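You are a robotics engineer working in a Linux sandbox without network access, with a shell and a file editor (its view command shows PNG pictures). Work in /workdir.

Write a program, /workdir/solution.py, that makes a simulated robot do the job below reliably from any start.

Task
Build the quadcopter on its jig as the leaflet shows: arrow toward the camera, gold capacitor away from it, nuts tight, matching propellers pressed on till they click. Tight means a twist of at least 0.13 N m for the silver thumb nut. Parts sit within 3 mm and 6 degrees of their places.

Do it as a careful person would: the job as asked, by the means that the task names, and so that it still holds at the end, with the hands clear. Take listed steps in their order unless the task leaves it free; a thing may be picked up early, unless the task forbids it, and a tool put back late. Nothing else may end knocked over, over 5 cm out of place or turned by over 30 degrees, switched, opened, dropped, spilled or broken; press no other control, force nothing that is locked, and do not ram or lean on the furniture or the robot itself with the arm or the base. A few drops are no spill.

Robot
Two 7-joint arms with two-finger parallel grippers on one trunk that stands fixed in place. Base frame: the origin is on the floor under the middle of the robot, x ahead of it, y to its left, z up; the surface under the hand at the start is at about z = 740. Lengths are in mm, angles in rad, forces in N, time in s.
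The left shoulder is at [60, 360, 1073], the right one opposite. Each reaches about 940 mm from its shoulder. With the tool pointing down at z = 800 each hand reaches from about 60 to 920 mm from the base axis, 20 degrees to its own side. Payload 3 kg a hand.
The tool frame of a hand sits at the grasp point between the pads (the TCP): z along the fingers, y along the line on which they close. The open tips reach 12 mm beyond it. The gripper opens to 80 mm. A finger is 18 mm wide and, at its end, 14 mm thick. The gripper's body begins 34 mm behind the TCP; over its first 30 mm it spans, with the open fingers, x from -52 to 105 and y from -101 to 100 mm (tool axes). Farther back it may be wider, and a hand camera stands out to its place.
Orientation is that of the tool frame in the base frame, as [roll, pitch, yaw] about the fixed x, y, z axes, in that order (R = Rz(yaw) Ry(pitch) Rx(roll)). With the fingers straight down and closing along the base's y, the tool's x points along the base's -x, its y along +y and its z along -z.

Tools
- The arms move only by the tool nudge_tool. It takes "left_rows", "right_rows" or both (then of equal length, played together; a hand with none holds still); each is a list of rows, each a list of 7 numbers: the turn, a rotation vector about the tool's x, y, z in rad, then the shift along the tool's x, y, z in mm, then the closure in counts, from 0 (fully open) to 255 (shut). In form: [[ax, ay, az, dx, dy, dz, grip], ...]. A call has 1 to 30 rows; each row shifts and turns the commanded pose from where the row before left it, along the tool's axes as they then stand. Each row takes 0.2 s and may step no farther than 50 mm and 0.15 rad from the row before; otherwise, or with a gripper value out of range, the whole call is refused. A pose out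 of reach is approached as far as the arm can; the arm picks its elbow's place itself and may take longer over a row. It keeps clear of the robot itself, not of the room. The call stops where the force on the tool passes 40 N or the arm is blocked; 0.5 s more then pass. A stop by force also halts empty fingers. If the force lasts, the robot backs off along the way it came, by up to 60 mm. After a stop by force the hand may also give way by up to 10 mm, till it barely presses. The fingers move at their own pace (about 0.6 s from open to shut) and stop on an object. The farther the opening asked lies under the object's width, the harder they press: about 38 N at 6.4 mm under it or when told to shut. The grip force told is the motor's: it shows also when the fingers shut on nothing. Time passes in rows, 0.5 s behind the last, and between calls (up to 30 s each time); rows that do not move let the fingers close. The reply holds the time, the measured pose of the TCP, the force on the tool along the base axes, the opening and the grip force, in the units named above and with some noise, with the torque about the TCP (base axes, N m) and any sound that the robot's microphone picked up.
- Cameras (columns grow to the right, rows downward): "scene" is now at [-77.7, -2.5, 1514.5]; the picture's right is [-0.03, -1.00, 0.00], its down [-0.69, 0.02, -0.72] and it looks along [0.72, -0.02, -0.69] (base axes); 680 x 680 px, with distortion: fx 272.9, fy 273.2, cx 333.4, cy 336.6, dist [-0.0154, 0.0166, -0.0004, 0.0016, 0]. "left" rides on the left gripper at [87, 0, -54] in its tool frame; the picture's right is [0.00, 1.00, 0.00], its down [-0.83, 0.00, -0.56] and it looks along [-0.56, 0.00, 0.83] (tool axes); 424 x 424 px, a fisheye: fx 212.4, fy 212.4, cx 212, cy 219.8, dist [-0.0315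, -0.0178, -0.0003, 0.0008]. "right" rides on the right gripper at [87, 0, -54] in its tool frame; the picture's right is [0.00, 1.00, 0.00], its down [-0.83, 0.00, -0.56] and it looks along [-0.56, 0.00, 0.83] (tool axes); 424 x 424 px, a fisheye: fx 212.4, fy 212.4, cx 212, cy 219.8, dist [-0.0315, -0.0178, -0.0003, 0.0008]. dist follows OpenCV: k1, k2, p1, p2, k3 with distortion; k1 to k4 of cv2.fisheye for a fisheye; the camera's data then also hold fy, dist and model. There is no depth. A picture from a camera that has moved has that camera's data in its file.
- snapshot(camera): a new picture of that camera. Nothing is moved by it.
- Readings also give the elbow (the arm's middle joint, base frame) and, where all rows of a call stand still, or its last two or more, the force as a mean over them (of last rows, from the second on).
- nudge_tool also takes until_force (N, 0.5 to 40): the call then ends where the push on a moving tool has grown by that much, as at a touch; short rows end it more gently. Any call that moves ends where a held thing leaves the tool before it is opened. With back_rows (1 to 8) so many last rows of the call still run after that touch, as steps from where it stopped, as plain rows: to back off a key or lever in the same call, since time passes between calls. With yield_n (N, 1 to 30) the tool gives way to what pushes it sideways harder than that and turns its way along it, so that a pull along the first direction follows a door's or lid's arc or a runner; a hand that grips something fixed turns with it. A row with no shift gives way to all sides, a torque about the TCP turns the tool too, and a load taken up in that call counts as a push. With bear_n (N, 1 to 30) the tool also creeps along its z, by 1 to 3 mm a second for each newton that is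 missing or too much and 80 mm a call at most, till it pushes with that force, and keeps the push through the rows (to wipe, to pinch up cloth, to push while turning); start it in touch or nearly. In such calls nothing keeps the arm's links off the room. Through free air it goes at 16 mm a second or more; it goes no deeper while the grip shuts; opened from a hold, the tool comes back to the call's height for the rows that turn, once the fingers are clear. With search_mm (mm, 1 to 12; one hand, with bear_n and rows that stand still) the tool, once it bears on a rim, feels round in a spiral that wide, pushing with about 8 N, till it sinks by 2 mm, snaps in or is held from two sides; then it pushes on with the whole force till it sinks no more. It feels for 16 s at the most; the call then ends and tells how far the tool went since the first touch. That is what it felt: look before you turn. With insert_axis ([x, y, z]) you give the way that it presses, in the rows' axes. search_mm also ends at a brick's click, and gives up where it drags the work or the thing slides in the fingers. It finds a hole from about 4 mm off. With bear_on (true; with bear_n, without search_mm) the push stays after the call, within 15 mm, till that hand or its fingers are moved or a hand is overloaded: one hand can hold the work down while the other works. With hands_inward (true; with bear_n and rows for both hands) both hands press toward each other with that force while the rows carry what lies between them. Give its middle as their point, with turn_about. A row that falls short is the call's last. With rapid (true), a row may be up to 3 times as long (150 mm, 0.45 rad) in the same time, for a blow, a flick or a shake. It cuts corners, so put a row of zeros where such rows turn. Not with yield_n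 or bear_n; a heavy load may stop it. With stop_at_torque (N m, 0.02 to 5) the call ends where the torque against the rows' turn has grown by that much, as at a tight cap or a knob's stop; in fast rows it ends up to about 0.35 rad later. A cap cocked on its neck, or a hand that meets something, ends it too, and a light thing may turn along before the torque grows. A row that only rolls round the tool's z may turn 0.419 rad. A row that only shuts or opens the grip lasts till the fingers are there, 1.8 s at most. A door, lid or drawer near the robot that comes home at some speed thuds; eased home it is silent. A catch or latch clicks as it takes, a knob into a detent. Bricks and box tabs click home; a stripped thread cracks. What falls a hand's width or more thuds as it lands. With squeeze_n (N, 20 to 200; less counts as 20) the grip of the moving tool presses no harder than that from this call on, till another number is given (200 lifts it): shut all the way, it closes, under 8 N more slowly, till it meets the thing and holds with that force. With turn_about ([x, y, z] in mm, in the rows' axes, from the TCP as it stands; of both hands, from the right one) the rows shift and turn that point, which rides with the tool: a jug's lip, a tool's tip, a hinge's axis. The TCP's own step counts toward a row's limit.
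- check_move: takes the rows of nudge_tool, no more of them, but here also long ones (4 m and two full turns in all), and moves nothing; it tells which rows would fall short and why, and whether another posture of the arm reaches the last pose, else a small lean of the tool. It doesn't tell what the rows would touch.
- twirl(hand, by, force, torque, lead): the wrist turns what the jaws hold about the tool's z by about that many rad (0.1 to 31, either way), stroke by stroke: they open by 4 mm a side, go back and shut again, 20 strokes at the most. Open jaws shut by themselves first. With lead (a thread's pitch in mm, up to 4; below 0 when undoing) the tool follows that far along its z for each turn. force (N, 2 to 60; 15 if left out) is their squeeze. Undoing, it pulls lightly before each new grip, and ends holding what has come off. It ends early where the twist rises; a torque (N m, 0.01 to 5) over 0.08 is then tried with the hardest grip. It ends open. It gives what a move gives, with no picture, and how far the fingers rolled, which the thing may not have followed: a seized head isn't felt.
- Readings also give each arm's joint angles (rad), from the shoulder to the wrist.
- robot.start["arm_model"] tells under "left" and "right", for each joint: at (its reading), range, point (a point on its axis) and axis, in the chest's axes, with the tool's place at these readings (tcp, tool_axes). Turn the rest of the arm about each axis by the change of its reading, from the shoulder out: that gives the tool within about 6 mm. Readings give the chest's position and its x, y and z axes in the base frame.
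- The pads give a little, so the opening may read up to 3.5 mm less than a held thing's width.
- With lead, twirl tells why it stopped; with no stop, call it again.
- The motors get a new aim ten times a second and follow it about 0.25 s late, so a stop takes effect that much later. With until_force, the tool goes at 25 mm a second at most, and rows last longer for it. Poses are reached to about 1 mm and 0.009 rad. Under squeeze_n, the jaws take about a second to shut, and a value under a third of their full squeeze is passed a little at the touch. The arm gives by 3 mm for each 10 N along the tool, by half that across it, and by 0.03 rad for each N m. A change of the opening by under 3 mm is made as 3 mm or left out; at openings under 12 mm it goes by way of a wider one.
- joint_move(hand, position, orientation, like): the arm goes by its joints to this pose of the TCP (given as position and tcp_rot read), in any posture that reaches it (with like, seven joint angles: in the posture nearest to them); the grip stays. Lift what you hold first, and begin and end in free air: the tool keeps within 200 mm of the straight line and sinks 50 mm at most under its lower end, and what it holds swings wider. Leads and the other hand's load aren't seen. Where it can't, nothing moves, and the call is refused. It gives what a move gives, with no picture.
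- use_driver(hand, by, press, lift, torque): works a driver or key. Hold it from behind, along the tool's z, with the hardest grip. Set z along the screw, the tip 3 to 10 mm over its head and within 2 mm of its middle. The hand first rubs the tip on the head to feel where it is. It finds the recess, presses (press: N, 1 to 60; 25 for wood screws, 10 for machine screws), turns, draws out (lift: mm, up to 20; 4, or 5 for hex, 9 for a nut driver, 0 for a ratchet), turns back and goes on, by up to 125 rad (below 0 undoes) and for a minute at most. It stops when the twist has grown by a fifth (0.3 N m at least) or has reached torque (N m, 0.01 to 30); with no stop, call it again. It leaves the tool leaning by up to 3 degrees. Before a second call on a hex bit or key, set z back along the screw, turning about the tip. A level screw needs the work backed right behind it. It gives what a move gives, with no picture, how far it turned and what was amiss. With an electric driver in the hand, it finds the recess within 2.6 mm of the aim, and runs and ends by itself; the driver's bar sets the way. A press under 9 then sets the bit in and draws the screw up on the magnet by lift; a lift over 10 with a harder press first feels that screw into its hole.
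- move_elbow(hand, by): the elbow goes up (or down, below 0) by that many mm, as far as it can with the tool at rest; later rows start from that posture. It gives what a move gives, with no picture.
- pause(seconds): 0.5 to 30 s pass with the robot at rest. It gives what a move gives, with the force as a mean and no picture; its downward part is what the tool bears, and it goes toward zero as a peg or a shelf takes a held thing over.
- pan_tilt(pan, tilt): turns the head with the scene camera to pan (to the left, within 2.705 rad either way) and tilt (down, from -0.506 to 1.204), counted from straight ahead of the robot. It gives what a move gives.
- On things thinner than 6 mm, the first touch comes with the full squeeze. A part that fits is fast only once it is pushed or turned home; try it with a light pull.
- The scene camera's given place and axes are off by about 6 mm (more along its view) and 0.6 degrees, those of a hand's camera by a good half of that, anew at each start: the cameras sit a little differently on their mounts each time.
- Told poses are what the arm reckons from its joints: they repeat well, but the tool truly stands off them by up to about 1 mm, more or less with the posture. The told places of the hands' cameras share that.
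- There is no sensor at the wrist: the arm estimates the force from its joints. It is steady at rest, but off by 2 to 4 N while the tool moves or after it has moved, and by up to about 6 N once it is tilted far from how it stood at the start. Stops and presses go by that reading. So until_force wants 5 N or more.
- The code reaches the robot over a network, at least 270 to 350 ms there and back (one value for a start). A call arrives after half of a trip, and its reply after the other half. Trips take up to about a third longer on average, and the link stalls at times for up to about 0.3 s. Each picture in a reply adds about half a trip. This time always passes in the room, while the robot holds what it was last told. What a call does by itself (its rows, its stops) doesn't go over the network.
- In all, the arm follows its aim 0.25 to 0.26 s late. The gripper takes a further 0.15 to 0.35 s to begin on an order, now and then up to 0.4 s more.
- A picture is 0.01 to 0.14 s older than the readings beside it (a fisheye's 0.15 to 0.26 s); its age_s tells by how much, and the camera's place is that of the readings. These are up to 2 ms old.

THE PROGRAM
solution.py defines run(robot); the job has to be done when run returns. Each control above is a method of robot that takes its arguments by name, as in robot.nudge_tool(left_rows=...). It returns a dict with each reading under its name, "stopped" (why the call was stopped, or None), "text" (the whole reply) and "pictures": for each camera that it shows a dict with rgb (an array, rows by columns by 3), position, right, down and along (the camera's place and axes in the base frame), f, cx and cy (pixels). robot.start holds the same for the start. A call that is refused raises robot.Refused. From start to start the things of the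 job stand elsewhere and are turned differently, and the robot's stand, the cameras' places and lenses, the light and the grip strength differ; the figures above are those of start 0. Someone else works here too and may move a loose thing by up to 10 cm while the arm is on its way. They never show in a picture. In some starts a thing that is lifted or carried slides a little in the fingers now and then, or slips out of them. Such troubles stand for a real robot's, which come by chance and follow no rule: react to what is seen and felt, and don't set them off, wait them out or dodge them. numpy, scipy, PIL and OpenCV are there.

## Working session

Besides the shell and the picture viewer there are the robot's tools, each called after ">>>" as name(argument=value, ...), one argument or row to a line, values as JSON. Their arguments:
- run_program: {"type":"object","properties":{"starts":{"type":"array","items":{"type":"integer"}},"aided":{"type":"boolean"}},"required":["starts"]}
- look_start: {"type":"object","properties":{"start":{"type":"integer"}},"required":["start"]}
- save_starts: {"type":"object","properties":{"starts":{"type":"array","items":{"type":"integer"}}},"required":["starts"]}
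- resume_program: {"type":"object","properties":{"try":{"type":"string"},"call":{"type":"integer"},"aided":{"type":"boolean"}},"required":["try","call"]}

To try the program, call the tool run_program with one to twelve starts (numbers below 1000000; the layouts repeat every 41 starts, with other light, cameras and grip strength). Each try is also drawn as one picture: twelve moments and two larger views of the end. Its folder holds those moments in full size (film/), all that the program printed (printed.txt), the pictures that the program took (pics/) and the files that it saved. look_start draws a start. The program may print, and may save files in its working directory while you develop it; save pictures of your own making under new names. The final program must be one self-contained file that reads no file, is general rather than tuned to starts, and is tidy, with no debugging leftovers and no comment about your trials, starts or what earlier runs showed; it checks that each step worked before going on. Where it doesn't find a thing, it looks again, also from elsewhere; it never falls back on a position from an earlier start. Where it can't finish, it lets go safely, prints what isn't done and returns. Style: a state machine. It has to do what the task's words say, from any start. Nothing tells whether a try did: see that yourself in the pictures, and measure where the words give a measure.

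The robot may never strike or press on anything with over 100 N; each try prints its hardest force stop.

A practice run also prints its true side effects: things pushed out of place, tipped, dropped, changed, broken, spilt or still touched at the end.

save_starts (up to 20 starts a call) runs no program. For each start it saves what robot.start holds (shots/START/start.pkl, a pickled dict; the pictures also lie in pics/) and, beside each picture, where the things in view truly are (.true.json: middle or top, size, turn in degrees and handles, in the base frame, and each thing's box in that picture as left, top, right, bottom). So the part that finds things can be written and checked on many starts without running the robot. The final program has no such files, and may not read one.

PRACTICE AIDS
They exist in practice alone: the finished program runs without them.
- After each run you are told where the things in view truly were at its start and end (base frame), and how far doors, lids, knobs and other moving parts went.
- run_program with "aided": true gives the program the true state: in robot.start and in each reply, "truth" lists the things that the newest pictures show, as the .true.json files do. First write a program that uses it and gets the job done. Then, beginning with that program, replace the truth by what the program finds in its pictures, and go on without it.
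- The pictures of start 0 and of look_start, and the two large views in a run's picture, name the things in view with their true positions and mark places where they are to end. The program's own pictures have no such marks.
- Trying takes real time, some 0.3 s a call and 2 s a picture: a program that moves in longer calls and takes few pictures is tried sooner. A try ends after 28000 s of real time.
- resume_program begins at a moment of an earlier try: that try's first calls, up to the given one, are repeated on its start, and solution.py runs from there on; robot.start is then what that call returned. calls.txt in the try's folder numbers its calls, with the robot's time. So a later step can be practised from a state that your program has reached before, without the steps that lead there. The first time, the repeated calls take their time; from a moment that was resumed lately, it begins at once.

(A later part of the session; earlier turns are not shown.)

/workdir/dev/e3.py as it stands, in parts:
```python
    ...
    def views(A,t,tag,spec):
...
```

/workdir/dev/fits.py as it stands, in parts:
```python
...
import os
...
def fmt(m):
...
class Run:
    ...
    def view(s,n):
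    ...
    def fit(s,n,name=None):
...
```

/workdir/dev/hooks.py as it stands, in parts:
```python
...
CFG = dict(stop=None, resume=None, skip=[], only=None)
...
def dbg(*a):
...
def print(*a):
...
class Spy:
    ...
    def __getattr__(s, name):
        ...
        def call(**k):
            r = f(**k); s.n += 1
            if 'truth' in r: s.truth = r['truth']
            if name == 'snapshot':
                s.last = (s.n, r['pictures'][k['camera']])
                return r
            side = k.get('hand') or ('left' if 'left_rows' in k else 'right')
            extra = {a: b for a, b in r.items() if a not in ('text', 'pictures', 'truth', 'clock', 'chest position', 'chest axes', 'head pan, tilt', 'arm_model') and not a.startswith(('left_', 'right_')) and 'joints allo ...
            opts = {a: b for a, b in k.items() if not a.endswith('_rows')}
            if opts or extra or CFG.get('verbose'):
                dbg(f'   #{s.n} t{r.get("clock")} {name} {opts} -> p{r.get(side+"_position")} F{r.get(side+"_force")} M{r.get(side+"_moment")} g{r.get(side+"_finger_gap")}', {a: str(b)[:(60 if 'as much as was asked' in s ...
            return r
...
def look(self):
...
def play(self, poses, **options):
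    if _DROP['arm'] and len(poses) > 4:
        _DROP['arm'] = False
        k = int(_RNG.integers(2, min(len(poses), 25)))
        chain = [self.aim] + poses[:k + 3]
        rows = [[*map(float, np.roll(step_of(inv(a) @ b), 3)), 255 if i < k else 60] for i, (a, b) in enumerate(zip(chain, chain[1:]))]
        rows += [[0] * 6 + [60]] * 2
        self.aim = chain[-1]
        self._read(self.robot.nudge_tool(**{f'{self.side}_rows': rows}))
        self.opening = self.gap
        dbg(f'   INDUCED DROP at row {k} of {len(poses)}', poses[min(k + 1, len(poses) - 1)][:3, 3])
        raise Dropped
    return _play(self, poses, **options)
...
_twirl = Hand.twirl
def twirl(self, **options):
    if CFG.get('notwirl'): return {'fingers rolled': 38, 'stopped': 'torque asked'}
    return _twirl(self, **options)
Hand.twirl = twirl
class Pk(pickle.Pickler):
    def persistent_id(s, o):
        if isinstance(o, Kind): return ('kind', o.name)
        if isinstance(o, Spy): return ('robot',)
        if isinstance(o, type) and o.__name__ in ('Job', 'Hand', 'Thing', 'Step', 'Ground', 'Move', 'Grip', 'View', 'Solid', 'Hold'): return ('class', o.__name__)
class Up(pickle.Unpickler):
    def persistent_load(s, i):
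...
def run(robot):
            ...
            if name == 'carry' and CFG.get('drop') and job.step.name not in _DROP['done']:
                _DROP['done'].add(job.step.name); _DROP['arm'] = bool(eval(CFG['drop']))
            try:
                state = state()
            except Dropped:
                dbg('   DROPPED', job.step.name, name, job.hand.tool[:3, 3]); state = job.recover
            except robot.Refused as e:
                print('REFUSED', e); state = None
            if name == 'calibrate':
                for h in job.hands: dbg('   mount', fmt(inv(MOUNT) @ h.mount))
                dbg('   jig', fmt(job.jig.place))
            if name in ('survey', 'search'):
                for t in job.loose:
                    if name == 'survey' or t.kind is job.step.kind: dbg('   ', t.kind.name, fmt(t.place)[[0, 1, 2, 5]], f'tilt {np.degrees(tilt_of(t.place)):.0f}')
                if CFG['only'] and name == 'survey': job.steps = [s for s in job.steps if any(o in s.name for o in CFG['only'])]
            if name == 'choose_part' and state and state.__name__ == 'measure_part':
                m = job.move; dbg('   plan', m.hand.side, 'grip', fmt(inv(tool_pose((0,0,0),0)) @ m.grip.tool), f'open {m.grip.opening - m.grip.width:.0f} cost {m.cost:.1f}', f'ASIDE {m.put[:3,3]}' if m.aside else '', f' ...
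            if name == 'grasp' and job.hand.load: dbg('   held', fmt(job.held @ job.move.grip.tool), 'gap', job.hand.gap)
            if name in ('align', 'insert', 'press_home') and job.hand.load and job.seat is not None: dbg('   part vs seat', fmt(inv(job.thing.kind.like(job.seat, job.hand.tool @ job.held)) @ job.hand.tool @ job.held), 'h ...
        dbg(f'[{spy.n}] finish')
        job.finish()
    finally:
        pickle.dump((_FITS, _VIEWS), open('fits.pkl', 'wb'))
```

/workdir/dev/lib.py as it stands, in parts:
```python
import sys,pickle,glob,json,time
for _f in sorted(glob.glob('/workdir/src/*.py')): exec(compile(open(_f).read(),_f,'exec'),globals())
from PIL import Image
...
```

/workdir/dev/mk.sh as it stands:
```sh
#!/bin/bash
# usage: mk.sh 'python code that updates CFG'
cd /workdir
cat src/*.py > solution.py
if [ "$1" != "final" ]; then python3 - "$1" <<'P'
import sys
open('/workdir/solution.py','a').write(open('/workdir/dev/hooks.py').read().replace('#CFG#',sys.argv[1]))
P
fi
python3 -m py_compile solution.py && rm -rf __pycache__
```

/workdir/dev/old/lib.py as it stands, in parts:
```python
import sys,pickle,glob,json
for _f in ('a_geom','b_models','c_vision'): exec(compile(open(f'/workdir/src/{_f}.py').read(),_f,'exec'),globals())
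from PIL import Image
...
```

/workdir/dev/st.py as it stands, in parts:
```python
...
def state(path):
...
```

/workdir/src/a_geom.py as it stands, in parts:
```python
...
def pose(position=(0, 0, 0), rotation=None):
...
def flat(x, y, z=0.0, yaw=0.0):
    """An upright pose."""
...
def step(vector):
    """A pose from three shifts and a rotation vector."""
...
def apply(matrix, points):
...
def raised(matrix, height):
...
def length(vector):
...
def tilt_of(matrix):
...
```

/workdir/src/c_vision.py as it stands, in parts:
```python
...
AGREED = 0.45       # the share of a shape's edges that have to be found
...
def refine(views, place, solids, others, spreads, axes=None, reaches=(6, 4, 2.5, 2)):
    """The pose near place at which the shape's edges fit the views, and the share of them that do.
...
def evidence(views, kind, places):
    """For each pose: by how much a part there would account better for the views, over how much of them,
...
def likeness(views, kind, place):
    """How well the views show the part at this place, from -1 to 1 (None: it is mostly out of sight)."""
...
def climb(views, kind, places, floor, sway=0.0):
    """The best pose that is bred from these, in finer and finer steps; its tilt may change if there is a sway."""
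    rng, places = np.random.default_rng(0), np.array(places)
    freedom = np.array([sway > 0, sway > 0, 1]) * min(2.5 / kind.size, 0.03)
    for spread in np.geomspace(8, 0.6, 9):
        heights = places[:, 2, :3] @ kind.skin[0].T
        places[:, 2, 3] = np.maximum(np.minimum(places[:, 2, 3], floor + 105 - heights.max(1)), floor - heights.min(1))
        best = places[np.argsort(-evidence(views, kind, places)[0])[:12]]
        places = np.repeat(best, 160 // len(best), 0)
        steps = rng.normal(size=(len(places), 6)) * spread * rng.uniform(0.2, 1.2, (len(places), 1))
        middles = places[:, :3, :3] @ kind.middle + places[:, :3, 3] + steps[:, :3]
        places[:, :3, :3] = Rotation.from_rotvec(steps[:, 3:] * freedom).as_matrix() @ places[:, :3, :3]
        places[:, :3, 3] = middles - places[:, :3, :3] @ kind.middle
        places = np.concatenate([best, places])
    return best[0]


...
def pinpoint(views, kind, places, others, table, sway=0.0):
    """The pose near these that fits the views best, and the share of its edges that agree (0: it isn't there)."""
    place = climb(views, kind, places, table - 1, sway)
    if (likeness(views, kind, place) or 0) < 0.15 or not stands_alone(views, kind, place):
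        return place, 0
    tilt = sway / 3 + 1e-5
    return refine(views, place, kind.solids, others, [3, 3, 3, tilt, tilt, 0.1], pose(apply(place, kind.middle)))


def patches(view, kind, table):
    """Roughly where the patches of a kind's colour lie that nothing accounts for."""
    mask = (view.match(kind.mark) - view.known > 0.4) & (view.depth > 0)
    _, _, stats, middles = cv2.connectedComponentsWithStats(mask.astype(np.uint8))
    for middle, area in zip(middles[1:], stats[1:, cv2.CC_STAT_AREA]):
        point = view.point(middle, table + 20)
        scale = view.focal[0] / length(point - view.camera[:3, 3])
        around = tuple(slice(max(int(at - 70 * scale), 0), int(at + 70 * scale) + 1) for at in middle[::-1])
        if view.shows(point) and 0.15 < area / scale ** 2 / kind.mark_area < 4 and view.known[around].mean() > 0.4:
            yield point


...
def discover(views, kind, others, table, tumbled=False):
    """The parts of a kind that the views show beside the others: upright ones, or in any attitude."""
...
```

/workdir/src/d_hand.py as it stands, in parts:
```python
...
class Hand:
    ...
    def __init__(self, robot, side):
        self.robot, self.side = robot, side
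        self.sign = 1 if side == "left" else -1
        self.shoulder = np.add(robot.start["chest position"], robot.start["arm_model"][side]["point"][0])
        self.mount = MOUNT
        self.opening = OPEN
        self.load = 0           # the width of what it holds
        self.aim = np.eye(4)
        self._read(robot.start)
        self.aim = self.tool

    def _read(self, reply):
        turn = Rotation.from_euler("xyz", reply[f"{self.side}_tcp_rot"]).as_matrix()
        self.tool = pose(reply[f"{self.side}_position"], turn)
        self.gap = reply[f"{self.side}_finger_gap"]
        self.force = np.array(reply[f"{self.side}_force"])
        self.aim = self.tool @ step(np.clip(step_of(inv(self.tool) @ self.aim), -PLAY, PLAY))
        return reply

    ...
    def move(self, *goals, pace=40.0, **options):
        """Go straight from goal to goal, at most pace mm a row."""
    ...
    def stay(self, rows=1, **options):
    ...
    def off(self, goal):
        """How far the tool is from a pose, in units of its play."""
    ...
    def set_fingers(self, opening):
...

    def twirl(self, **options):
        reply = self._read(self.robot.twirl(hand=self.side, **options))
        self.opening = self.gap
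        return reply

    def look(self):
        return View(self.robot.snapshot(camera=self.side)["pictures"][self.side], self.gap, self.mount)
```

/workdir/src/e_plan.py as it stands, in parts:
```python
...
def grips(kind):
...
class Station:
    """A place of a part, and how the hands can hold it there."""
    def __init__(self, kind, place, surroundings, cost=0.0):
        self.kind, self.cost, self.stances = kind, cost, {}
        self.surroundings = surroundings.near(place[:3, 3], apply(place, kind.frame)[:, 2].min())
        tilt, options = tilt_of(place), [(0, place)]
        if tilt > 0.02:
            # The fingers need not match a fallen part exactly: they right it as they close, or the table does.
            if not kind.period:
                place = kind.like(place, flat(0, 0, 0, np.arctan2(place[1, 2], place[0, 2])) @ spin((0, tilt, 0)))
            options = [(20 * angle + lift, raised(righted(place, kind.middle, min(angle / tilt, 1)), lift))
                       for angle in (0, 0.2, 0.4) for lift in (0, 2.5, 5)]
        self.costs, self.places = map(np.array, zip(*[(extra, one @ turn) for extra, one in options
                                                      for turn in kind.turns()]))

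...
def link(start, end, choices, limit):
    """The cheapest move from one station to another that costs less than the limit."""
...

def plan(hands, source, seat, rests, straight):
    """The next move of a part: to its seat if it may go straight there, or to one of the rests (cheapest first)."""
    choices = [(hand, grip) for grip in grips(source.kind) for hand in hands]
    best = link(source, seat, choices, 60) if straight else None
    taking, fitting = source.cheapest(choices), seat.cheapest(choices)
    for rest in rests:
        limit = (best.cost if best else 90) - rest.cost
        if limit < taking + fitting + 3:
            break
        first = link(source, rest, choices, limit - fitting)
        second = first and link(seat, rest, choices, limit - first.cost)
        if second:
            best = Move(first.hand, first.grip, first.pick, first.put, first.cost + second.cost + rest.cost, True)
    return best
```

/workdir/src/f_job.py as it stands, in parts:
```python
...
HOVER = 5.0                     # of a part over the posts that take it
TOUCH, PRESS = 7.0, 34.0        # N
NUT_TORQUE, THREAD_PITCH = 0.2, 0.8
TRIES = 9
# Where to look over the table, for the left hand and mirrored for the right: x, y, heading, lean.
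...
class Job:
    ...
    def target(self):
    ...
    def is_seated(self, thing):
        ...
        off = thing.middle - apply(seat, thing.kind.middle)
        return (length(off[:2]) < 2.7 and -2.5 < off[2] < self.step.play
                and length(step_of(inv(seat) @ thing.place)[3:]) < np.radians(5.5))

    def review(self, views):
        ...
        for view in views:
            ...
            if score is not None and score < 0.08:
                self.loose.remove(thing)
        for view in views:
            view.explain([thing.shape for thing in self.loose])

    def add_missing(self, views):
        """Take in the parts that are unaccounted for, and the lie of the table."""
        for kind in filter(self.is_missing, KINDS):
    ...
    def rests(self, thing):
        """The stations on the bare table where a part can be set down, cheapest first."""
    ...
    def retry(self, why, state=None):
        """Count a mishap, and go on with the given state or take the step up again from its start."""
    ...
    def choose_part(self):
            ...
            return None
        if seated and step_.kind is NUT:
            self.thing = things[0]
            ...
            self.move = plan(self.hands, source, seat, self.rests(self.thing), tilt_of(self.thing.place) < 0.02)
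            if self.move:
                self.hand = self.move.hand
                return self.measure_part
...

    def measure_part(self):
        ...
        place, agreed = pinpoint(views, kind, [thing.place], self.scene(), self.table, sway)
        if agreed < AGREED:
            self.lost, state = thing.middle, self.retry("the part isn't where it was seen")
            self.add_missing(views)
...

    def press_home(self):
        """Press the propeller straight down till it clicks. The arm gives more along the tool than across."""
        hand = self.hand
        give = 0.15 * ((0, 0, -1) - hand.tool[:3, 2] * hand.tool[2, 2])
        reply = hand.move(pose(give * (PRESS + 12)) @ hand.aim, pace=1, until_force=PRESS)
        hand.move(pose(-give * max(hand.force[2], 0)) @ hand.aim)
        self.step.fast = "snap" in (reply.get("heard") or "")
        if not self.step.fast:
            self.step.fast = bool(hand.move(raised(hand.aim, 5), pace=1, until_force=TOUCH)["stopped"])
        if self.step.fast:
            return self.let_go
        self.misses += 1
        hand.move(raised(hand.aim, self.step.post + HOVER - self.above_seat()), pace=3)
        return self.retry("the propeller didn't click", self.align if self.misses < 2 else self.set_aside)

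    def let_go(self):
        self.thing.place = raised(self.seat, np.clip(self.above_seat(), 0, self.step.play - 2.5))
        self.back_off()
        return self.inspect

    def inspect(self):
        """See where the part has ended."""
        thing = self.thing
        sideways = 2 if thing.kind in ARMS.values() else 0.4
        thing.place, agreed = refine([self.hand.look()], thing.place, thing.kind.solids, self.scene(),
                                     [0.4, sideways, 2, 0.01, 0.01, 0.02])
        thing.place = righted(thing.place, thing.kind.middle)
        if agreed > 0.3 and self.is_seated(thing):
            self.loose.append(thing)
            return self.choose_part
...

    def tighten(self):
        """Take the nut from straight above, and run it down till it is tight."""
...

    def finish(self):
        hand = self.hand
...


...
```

```bash
cd /workdir && f(){ sed -e "s/'force': 15, 'torque': 0.2, 'lead': 0.8//" -e "s/'hand': //" -e 's/ M\[[^]]*\]//' -e 's/nudge_tool //' | cut -c1-190; }; awk '/insert far left nut/{f=1} /insert far right nut/{f=0} f' runs/017_start78/log.txt | grep -vE "refine.*agreed 0\.[0-4]|tilt (9|18)0" | f | head -52; echo; awk '/^\[46[0-9]\]/{f=1} /carry near left nut/{f=0} f' runs/017_start44/log.txt | grep -vE "refine.*agreed 0\.[0-2]|tilt (9|18)0" | f | head -30
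```

```text
[307] insert far left nut (727s cpu 53)
   #308 t636.2 {'until_force': 7.0} -> p[781.3, 32.5, 823.1] F[-1.1, -0.4, 0.7] g17.7 {'stopped': 'stopped in row 12 (left hand): the force on the tool changed', 'stopped in row 12 (left han
   part vs seat [ 0.41 -0.14  3.65  0.15 -0.14  0.  ] held [-0.05  0.02 -0.87  0.03 -0.1  -0.01]
[308] let_go far left nut (738s cpu 53)
[310] inspect far left nut (744s cpu 53)
   refine ['thumb nut'] [311] d [ 0.02  0.11 -0.17 -0.07  0.07  0.01] at [781.99  32.83 805.17  -0.02] tilt 0 agreed 1.00
[311] choose_part far left nut (745s cpu 53)
[311] tighten far left nut (745s cpu 53)
   #313 t644.9 {'until_force': 7.0} -> p[782.3, 32.6, 823.2] F[-0.7, -1.1, 0.9] g31.7 {}
   #314 t710.6 twirl {'left', 'by': 31, } -> p[781.9, 32.1, 818.3] F[-1.5, -1.1, 0.7] g29.1 {'fingers rolled': '19.722', 'strokes': '7'}
   #315 t772.0 twirl {'left', 'by': 31, } -> p[782.0, 32.0, 815.7] F[-1.6, -0.5, -0.3] g29.1 {'fingers rolled': '15.533', 'strokes': '6'}
   #316 t804.8 twirl {'left', 'by': 20.744999999999997, } -> p[782.4, 32.2, 814.5] F[-1.2, -1.4, 0.3] g28.9 {'stopped': 'the twist at the wrist rose to the torque asked for', 'fingers rolled
[318] inspect far left nut (1149s cpu 53)
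   refine ['thumb nut'] [319] d [ 0.19 -0.14 -2.7   0.08  0.04 -0.01] at [782.2   32.69 799.31  -0.02] tilt 0 agreed 0.96
   PRINT far left nut: the part doesn't seem to sit on its seat
[319] take_stock far left nut (1150s cpu 53)
[319] search far left nut (1150s cpu 53)
   refine ['thumb nut'] [325, 327, 330, 335, 337, 339] d [-0.43  0.15  0.04 -0.   -0.    1.19] at [782.59  32.73 800.42 174.42] tilt 0 agreed 0.95
   refine ['thumb nut'] [325, 327, 330, 335, 337, 339] d [-0.43  0.15  0.04 -0.   -0.    1.19] at [782.59  32.73 800.42 174.42] tilt 0 agreed 0.95
    thumb nut [ 679.43 -263.13  746.78  -65.07] tilt 0
    thumb nut [ 681.93 -203.18  746.67  178.45] tilt 0
    thumb nut [ 676.75 -323.44  747.37  151.26] tilt 0
    thumb nut [782.59  32.73 800.42 174.42] tilt 0
[339] choose_part far left nut (1221s cpu 100)
[339] next_step far left nut (1221s cpu 100)
[339] take_stock far right nut (1221s cpu 100)
[339] choose_part far right nut (1221s cpu 100)
   plan right grip [  0.56   0.   -18.1    0.    -4.     0.  ] open 13 cost 2.7  twist 1 spare 170
[339] measure_part far right nut (1221s cpu 100)
   refine ['thumb nut'] [348, 350] d [-0.37  0.35  0.48 -0.   -0.    1.06] at [ 681.17 -203.54  746.67 -170.97] tilt 0 agreed 0.58
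[350] grasp far right nut (1251s cpu 101)
   #352 t901.9 {'until_force': 7.0} -> p[680.4, -203.4, 778.6] F[0.3, 0.3, 0.5] g31.7 {}
   #353 t903.9 {'until_force': 7.0} -> p[679.9, -203.6, 765.1] F[0.7, 0.9, 1.1] g31.7 {}
   PRINT far right nut: the fingers didn't get round the part as they should
[359] take_stock far right nut (1259s cpu 101)
[359] choose_part far right nut (1259s cpu 101)
   plan right grip [  0.56   0.   -18.1    0.    -4.     0.  ] open 13 cost 3.1  twist -57 spare 165
[359] measure_part far right nut (1259s cpu 101)
   refine ['thumb nut'] [361, 363] d [-1.05 -0.97  1.1   0.   -0.    0.25] at [ 688.2  -151.72  748.   -170.89] tilt 0 agreed 1.00
   PRINT far right nut: the part lies differently than it seemed
[363] take_stock far right nut (1264s cpu 102)
[363] choose_part far right nut (1264s cpu 102)
   plan right grip [  0.56   0.   -18.1    0.    -4.     0.  ] open 13 cost 2.8  twist -22 spare 149
[363] measure_part far right nut (1264s cpu 102)
   refine ['thumb nut'] [365, 367] d [-0.77 -0.18 -0.39  0.   -0.    0.65] at [ 688.62 -151.15  747.15 -175.29] tilt 0 agreed 1.00
[367] grasp far right nut (1269s cpu 102)
   #369 t927.9 {'until_force': 7.0} -> p[688.0, -151.4, 778.8] F[1.1, 1.4, 1.4] g30.9 {}
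   #370 t930.0 {'until_force': 7.0} -> p[687.6, -151.2, 765.4] F[0.2, 1.2, -0.5] g30.9 {}
   held [-0.35  0.07 -0.03  0.21  0.07  0.  ] gap 17.7
[372] carry far right nut (1275s cpu 102)
[376] align far right nut (1282s cpu 102)
   refine ['thumb nut'] [377] d [ 0.14 -0.02  0.29  0.    0.09 -0.01] at [780.52 -31.69 817.79  -0.  ] tilt 0 agreed 1.00

[464] inspect near right nut (2290s cpu 109)
   refine ['thumb nut'] [465] d [-0.73  0.5  -3.18 -0.29 -0.32 -0.04] at [ 782.61   30.1   798.94 -107.77] tilt 0 agreed 0.90
   PRINT near right nut: the part doesn't seem to sit on its seat
[465] take_stock near right nut (2291s cpu 110)
[465] search near right nut (2291s cpu 110)
   refine ['thumb nut'] [467, 470, 472, 474, 479, 481] d [ 0.06  0.02  0.56 -0.    0.    0.23] at [ 782.47   31.8   800.24 -143.05] tilt 0 agreed 0.96
   refine ['thumb nut'] [467, 470, 472, 474, 479, 481] d [ 0.06  0.02  0.56 -0.    0.    0.23] at [ 782.47   31.8   800.24 -143.05] tilt 0 agreed 0.96
   refine ['thumb nut'] [474, 479, 481] d [-0.    2.27 -1.49  0.   -0.    0.05] at [ 603.05 -275.04  742.31 -105.07] tilt 0 agreed 0.45
   refine ['thumb nut'] [474, 479, 481] d [-0.    2.27 -1.49  0.   -0.    0.05] at [ 603.05 -275.04  742.31 -105.07] tilt 0 agreed 0.45
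    thumb nut [ 637.45 -375.33  747.83  139.81] tilt 0
    thumb nut [ 782.47   31.8   800.24 -143.05] tilt 0
[481] choose_part near right nut (2349s cpu 148)
[481] next_step near right nut (2349s cpu 148)
[481] take_stock near left nut (2349s cpu 148)
[481] choose_part near left nut (2349s cpu 148)
   plan right grip [  2.87   0.   -19.93   0.   -21.     0.  ] open 13 cost 25.5 ASIDE [607.23 -20.74 760.54] twist 23 spare 74
[481] measure_part near left nut (2350s cpu 148)
   PRINT near left nut: the part isn't where it was seen
[487] take_stock near left nut (2376s cpu 148)
[487] choose_part near left nut (2376s cpu 148)
   plan right grip [  0.56   0.   -18.1    0.    -4.     0.  ] open 13 cost 2.7  twist -7 spare 232
[487] measure_part near left nut (2376s cpu 149)
   refine ['thumb nut'] [489, 491] d [-0.03 -0.03  0.21  0.   -0.    0.31] at [ 637.41 -375.34  746.69  132.81] tilt 0 agreed 0.97
[491] grasp near left nut (2382s cpu 149)
   #493 t1671.6 {'until_force': 7.0} -> p[637.0, -375.4, 778.8] F[-0.7, -0.9, -1.4] g31.1 {}
   #494 t1673.6 {'until_force': 7.0} -> p[637.0, -375.0, 765.2] F[0.0, -1.7, 1.0] g31.1 {}
   held [ 0.2  -0.01  0.3  -0.03  0.01  0.09] gap 17.7
```

```bash
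cd /workdir && export OMP_NUM_THREADS=1 && python3 - <<'E'
def sub(p,a,b):
    s=open(p).read(); assert a in s,a; open(p,'w').write(s.replace(a,b))
p='src/c_vision.py'
sub(p,'''    """The best pose that is bred from these, in finer and finer steps; its tilt may change if there is a sway."""
    rng, places = np.random.default_rng(0), np.array(places)
''','''    """The best pose that is bred from these, in finer and finer steps; its tilt may change if there is a sway.
    A part with a front is tried all four ways round at each step, as it may look much alike from its sides."""
    rng, places = np.random.default_rng(0), np.array(places)
    ways = np.array([flat(0, 0, 0, way * np.pi / 2) for way in range(4 if kind.period > np.pi else 1)])
''')
sub(p,'''        places = np.concatenate([best, places])
''','''        places = np.concatenate([*(best[:, None] @ ways), places])
''')
p='src/d_hand.py'
sub(p,'''        self.aim = np.eye(4)
        self._read''','''        self.heard = ""
        self.aim = np.eye(4)
        self._read''')
sub(p,'''        self.aim = self.tool @ step(np.clip''','''        self.heard += reply.get("heard") or ""
        self.aim = self.tool @ step(np.clip''')
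sub(p,'''    def twirl(self, **options):
        reply = self._read(self.robot.twirl(hand=self.side, **options))
        self.opening = self.gap
        return reply
''','''    def twirl(self, **options):
        """Tells how far the fingers rolled, and whether they met the torque asked for."""
        reply = self._read(self.robot.twirl(hand=self.side, **options))
        self.opening, self.load = self.gap, 0
        return reply["fingers rolled"], "torque asked" in (reply["stopped"] or "")
''')
p='src/f_job.py'
sub(p,'-2.5 < off[2]','-5 < off[2]')
sub(p,'TOUCH, PRESS = 7.0, 34.0 ','TOUCH, PRESS = 7.0, 33.0 ')
sub(p,'NUT_TORQUE, THREAD_PITCH = 0.2, 0.8\n','SNUG, FIRM = 0.2, 0.35          # N m\nTHREAD_PITCH = 0.8\n')
s=open(p).read()
a=s[s.index('        if seated and step_.kind is NUT:'):s.index('            if self.move:\n                self.hand = self.move.hand')]
sub(p,a,'''        choices = [(hand, grip) for grip in grips(step_.kind) for hand in self.hands]
        for self.thing in things[:1] if seated else things:
            surroundings = self.surroundings(self.thing)
            source, seat = (Station(step_.kind, place, surroundings) for place in (self.thing.place, target))
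            if seated:
                # A nut is turned about the hand's axis, so only the upright grip will do.
                self.move = link(source, source, choices[:2] if step_.kind is NUT else choices, 90)
            else:
                self.move = plan(choices, source, seat, self.rests(self.thing), tilt_of(self.thing.place) < 0.02)
''')
sub(p,'''        if agreed < AGREED:
            self.lost, state''','''        if agreed < AGREED or (likeness(views[-1:], kind, place) or 1) < 0.08:
            self.lost, state''')
sub(p,'''        self.loose.remove(thing)
        hand.move(raised(hand.aim, 12), pace=4)
''','''        self.loose.remove(thing)
        if self.is_seated(thing):
            self.seat = self.target()
            return self.tighten if thing.kind is NUT else self.press_home
        hand.move(raised(hand.aim, 12), pace=4)
''')
s=open(p).read()
a=s[s.index('    def press_home(self):'):s.index('    def let_go(self):')]
sub(p,a,'''    def press_home(self):
        """Press the propeller down harder and harder till it clicks, giving way to what pushes sideways."""
        hand = self.hand
        hand.heard = ""
        for _ in range(16):
            reply = hand.move(pose((*0.08 * hand.force[:2], -2.5)) @ hand.aim, pace=1)
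            if "snap" in hand.heard or hand.force[2] > PRESS or reply["stopped"]:
                break
        hand.stay(2)
        for _ in range(5):
            if hand.force[2] > TOUCH:
                hand.move(raised(hand.aim, 0.45 * hand.force[2]), pace=2)
        self.step.fast = "snap" in hand.heard
        return self.let_go if self.step.fast else self.retry("the propeller didn't click", self.let_go)

    def tighten(self):
        """Run the nut down till it has resisted twice in a row, then give it a last stroke with the hardest grip."""
        hand, total, stops = self.hand, 0, 0
        while total < 70 and stops < 2:
            rolled, resisted = hand.twirl(by=5 if stops else 31, force=30, torque=SNUG, lead=THREAD_PITCH)
            total += max(rolled, 3)
            stops = (stops * (rolled < 1) + 1) * resisted
        if stops < 2:
            return self.retry("the nut doesn't get tight", self.let_go)
        hand.twirl(by=1.2, force=60, torque=FIRM)
        self.step.fast, self.step.play = True, 2.5
        return self.let_go

''')
s=open(p).read()
i=s.rindex('    def tighten(self):'); a=s[i:s.index('    def finish(self):')]
sub(p,a,'')
p='src/e_plan.py'
sub(p,'def plan(hands, source, seat, rests, straight):','def plan(choices, source, seat, rests, straight):')
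sub(p,'''    choices = [(hand, grip) for grip in grips(source.kind) for hand in hands]
''','')
sub(p,'self.kind, self.cost, self.stances = kind, cost, {}','self.cost, self.stances = cost, {}')
E
cat > dev/t_flip.py <<'E'
from fits import *
for d in sys.argv[1:]:
    r=Run(d); v=r.view(r.views[0][0]); f=discover([v],JIG,[],740)
    out=[f'{d} jig {fmt(f[0].place)[[0,1,2,5]]}']
    v=r.view(r.views[0][0]); P=f[0].place; e=evidence([v],JIG,np.array([P@flat(0,0,0,q*np.pi/2) for q in range(4)])); out.append(str(e[0]/e[1]))
    for k in (SPEED_CONTROLLER,FLIGHT_CONTROLLER):
        F=[f for f in r.fits if f['kind']==[k.name] and len(f['views'])>=2 and f['agreed']>.45]
        for f in F[:1]+F[-1:]:
            vs=[r.view(x[0]) for x in f['views']]; e=evidence(vs,k,np.array([f['out']@flat(0,0,0,q*np.pi/2) for q in range(4)])); out.append(k.name[0]+str(e[0]/e[1]))
    print(*out)
E
cd dev; python3 t_flip.py 017_start{73,44,56,61,78,71,76,46}
```

```text
017_start73 jig [ 753.27   -3.91  742.39 -179.92] [0.67 0.53 0.71 0.52] s[ 0.42 -0.06  0.29 -0.05] s[0.57 0.09 0.44 0.11] f[0.4  0.16 0.31 0.18] f[0.56 0.27 0.45 0.29]
017_start44 jig [ 746.85    2.62  746.17 -179.86] [0.71 0.55 0.71 0.55] s[ 0.37 -0.07  0.28 -0.05] s[0.58 0.05 0.42 0.04] f[0.26 0.08 0.18 0.09] f[0.54 0.25 0.41 0.25]
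017_start56 jig [750.55   0.77 737.82  -0.23] [0.7  0.52 0.66 0.53] s[ 0.37 -0.09  0.26 -0.06] s[0.52 0.06 0.35 0.06] f[0.31 0.12 0.23 0.14] f[0.53 0.25 0.41 0.25]
017_start61 jig [745.36  -1.59 744.6   -0.04] [0.73 0.53 0.67 0.55] s[ 0.31 -0.11  0.2  -0.1 ] s[0.56 0.04 0.39 0.06] f[0.3  0.11 0.21 0.13] f[0.53 0.26 0.4  0.24]
017_start78 jig [753.49   0.66 738.81   0.08] [0.69 0.5  0.67 0.52] s[ 0.22 -0.09  0.15 -0.1 ] s[ 0.48  0.01  0.3  -0.02] f[0.2  0.04 0.12 0.02] f[0.6  0.29 0.48 0.3 ]
017_start71 jig [ 746.69   -1.13  743.51 -179.86] [0.69 0.54 0.73 0.54] s[ 0.27 -0.13  0.17 -0.1 ] s[0.65 0.11 0.55 0.09] f[0.33 0.12 0.25 0.13] f[0.57 0.25 0.45 0.27]
017_start76 jig [747.4    1.39 740.63   0.18] [0.74 0.53 0.66 0.54] s[ 0.3  -0.11  0.21 -0.08] s[0.57 0.04 0.39 0.03] f[0.31 0.14 0.2  0.15] f[0.52 0.26 0.42 0.27]
017_start46 jig [741.99  -4.99 745.51 179.69] [0.67 0.55 0.72 0.54] s[ 0.31 -0.07  0.2  -0.08] s[0.53 0.06 0.37 0.03] f[0.29 0.13 0.22 0.16] f[0.65 0.31 0.5  0.32]
```

```bash
cd /workdir && export OMP_NUM_THREADS=1 && cat > dev/ed.py <<'E'
def sub(p,a,b):
    p='/workdir/src/'+{'a':'a_geom','b':'b_models','c':'c_vision','d':'d_hand','e':'e_plan','f':'f_job'}[p]+'.py' if len(p)==1 else p
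    s=open(p).read(); assert s.count(a)==1,(s.count(a),a); open(p,'w').write(s.replace(a,b))
def between(p,a,b,new):
    q='/workdir/src/'+{'a':'a_geom','b':'b_models','c':'c_vision','d':'d_hand','e':'e_plan','f':'f_job'}[p]+'.py'
    s=open(q).read(); i=s.index(a); j=s.index(b,i+1); open(q,'w').write(s[:i]+new+s[j:])
E
cd dev; python3 - <<'E'
from ed import *
sub('c','''sway.
    A part with a front is tried all four ways round at each step, as it may look much alike from its sides."""''','''sway."""''')
sub('c','''    ways = np.array([flat(0, 0, 0, way * np.pi / 2) for way in range(4 if kind.period > np.pi else 1)])
''','')
sub('c','[*(best[:, None] @ ways), places]','[best, places]')
between('c','    tilt = sway / 3 + 1e-5','def patches','''    spreads = [3, 3, 3, sway / 3 + 1e-5, sway / 3 + 1e-5, 0.1]
    fits = [refine(views, place, kind.solids, others, spreads, pose(apply(place, kind.middle)))]
    if kind.period > np.pi:
        # Its front and its back may look much alike.
        place = fits[0][0] @ flat(0, 0, 0, np.pi)
        fits.append(refine(views, place, kind.solids, others, spreads, pose(apply(place, kind.middle))))
    return max(fits, key=lambda fit: fit[1] + (likeness(views, kind, fit[0]) or 0))


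''')
E
cat > t_flip.py <<'E'
from fits import *
for d in sys.argv[1:]:
    r=Run(d); v=r.view(r.views[0][0]); f=discover([v],JIG,[],740)
    out=[f'{d} jig {fmt(f[0].place)[[0,1,2,5]]}']
    def marg(vs,k,P):
        o=[]
        for q in (0,1):
            p,a=refine(vs,P@flat(0,0,0,q*np.pi),k.solids,[],[3,3,3,1e-5,1e-5,.1]); o+=[a,likeness(vs,k,p) or 0]
        return k.name[0]+str(np.array(o[:2])-o[2:])
    out.append(marg([r.view(r.views[0][0])],JIG,f[0].place))
    for k in (SPEED_CONTROLLER,FLIGHT_CONTROLLER):
        F=[f for f in r.fits if f['kind']==[k.name] and len(f['views'])>=2 and f['agreed']>.45]
        for f in F[:1]+F[-1:]: out.append(marg([r.view(x[0]) for x in f['views']],k,f['out']))
    print(*out)
E
python3 t_flip.py 017_start{73,44,56,61,78,71,76,46}
```

```text
017_start73 jig [753.37  -3.94 742.18   0.07] j[0.11 0.04] s[0.24 0.13] s[0.11 0.14] f[0.22 0.11] f[0.24 0.11]
017_start44 jig [746.94   2.63 745.96   0.13] j[0.14 0.02] s[0.18 0.09] s[0.15 0.16] f[0.18 0.09] f[0.23 0.13]
017_start56 jig [750.55   0.77 737.83  -0.23] j[0.12 0.04] s[0.21 0.1 ] s[0.13 0.16] f[0.23 0.09] f[0.24 0.12]
017_start61 jig [745.37  -1.59 744.56  -0.04] j[0.1  0.06] s[0.21 0.12] s[0.13 0.17] f[0.18 0.09] f[0.25 0.12]
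017_start78 jig [753.54   0.65 738.73   0.08] j[0.12 0.03] s[0.13 0.06] s[0.17 0.18] f[0.13 0.08] f[0.23 0.12]
017_start71 jig [746.74  -1.11 743.35   0.11] j[0.11 0.04] s[0.21 0.1 ] s[0.16 0.1 ] f[0.09 0.08] f[0.24 0.12]
017_start76 jig [747.41   1.39 740.62   0.18] j[0.13 0.07] s[0.17 0.08] s[0.17 0.18] f[0.1  0.11] f[0.19 0.1 ]
017_start46 jig [742.13  -5.03 745.3   -0.29] j[0.1  0.05] s[0.26 0.09] s[0.15 0.16] f[0.09 0.06] f[0.25 0.14]
```

```bash
cd /workdir && export OMP_NUM_THREADS=1 && cd dev && python3 - <<'E'
from ed import *
h='/workdir/dev/hooks.py'
sub(h,'''    if CFG.get('notwirl'): return {'fingers rolled': 38, 'stopped': 'torque asked'}
    return _twirl(self, **options)
''','''    if CFG.get('notwirl'):
        self.set_fingers(30); return 0.1, True
    def nuts():
        self.look(); return [(t['centre'][2], t['yaw']) for t in self.robot.truth or [] if 'nut' in t['name'] and length(np.subtract(t['centre'], self.tool[:3, 3])) < 25]
    before = nuts() if self.load and self.robot.truth else ''
    out = _twirl(self, **options)
    if self.robot.truth: dbg('   NUT', before, out, nuts())
    return out
''')
sub(h,'''            if name == 'calibrate':''','''            if CFG.get('second') and state and state.__name__ == 'next_step' and all(s.part for s in job.steps if s.kind is NUT):
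                CFG['second'] = False
                for s in job.steps:
                    if s.kind is NUT: job.loose.append(s.part); s.part, s.fast = None, False
            if name == 'calibrate':''')
sub(h,'''g{r.get(side+"_finger_gap")}\'''','''g{r.get(side+"_finger_gap")}/{r.get(side+"_gripper_force")}\'''')
sub(h,'''if opts or extra or CFG.get('verbose'):''','''if opts or extra or CFG.get('verbose') or _NOW[0] == 'press_home':''')
sub(h,'''_FITS = []''','''_FITS = []; _NOW = ['']''')
sub(h,'''            name = state.__name__
''','''            name = _NOW[0] = state.__name__
''')
sub(h,"""if name in ('align', 'insert', 'press_home') and job.hand.load""","""if name in ('align', 'insert', 'press_home') and job.hand.load and job.held is not None""")
E
python3 t_plan.py 3 4 && cd .. && dev/mk.sh "CFG.update(second=True)"
```

```text
3 l-12:9 r-12:10 l-0:2 l-0:3 r-0:4 r-4:4 r-12:7 r-4:6 r-0:4 r-0:4 r-0:2 l-4:3 r-4:2 r-0:1 r-0:1 l-21:26>r-16:9 l-8:5 l-4:3 l36:33>l-16:8 7s/1
```

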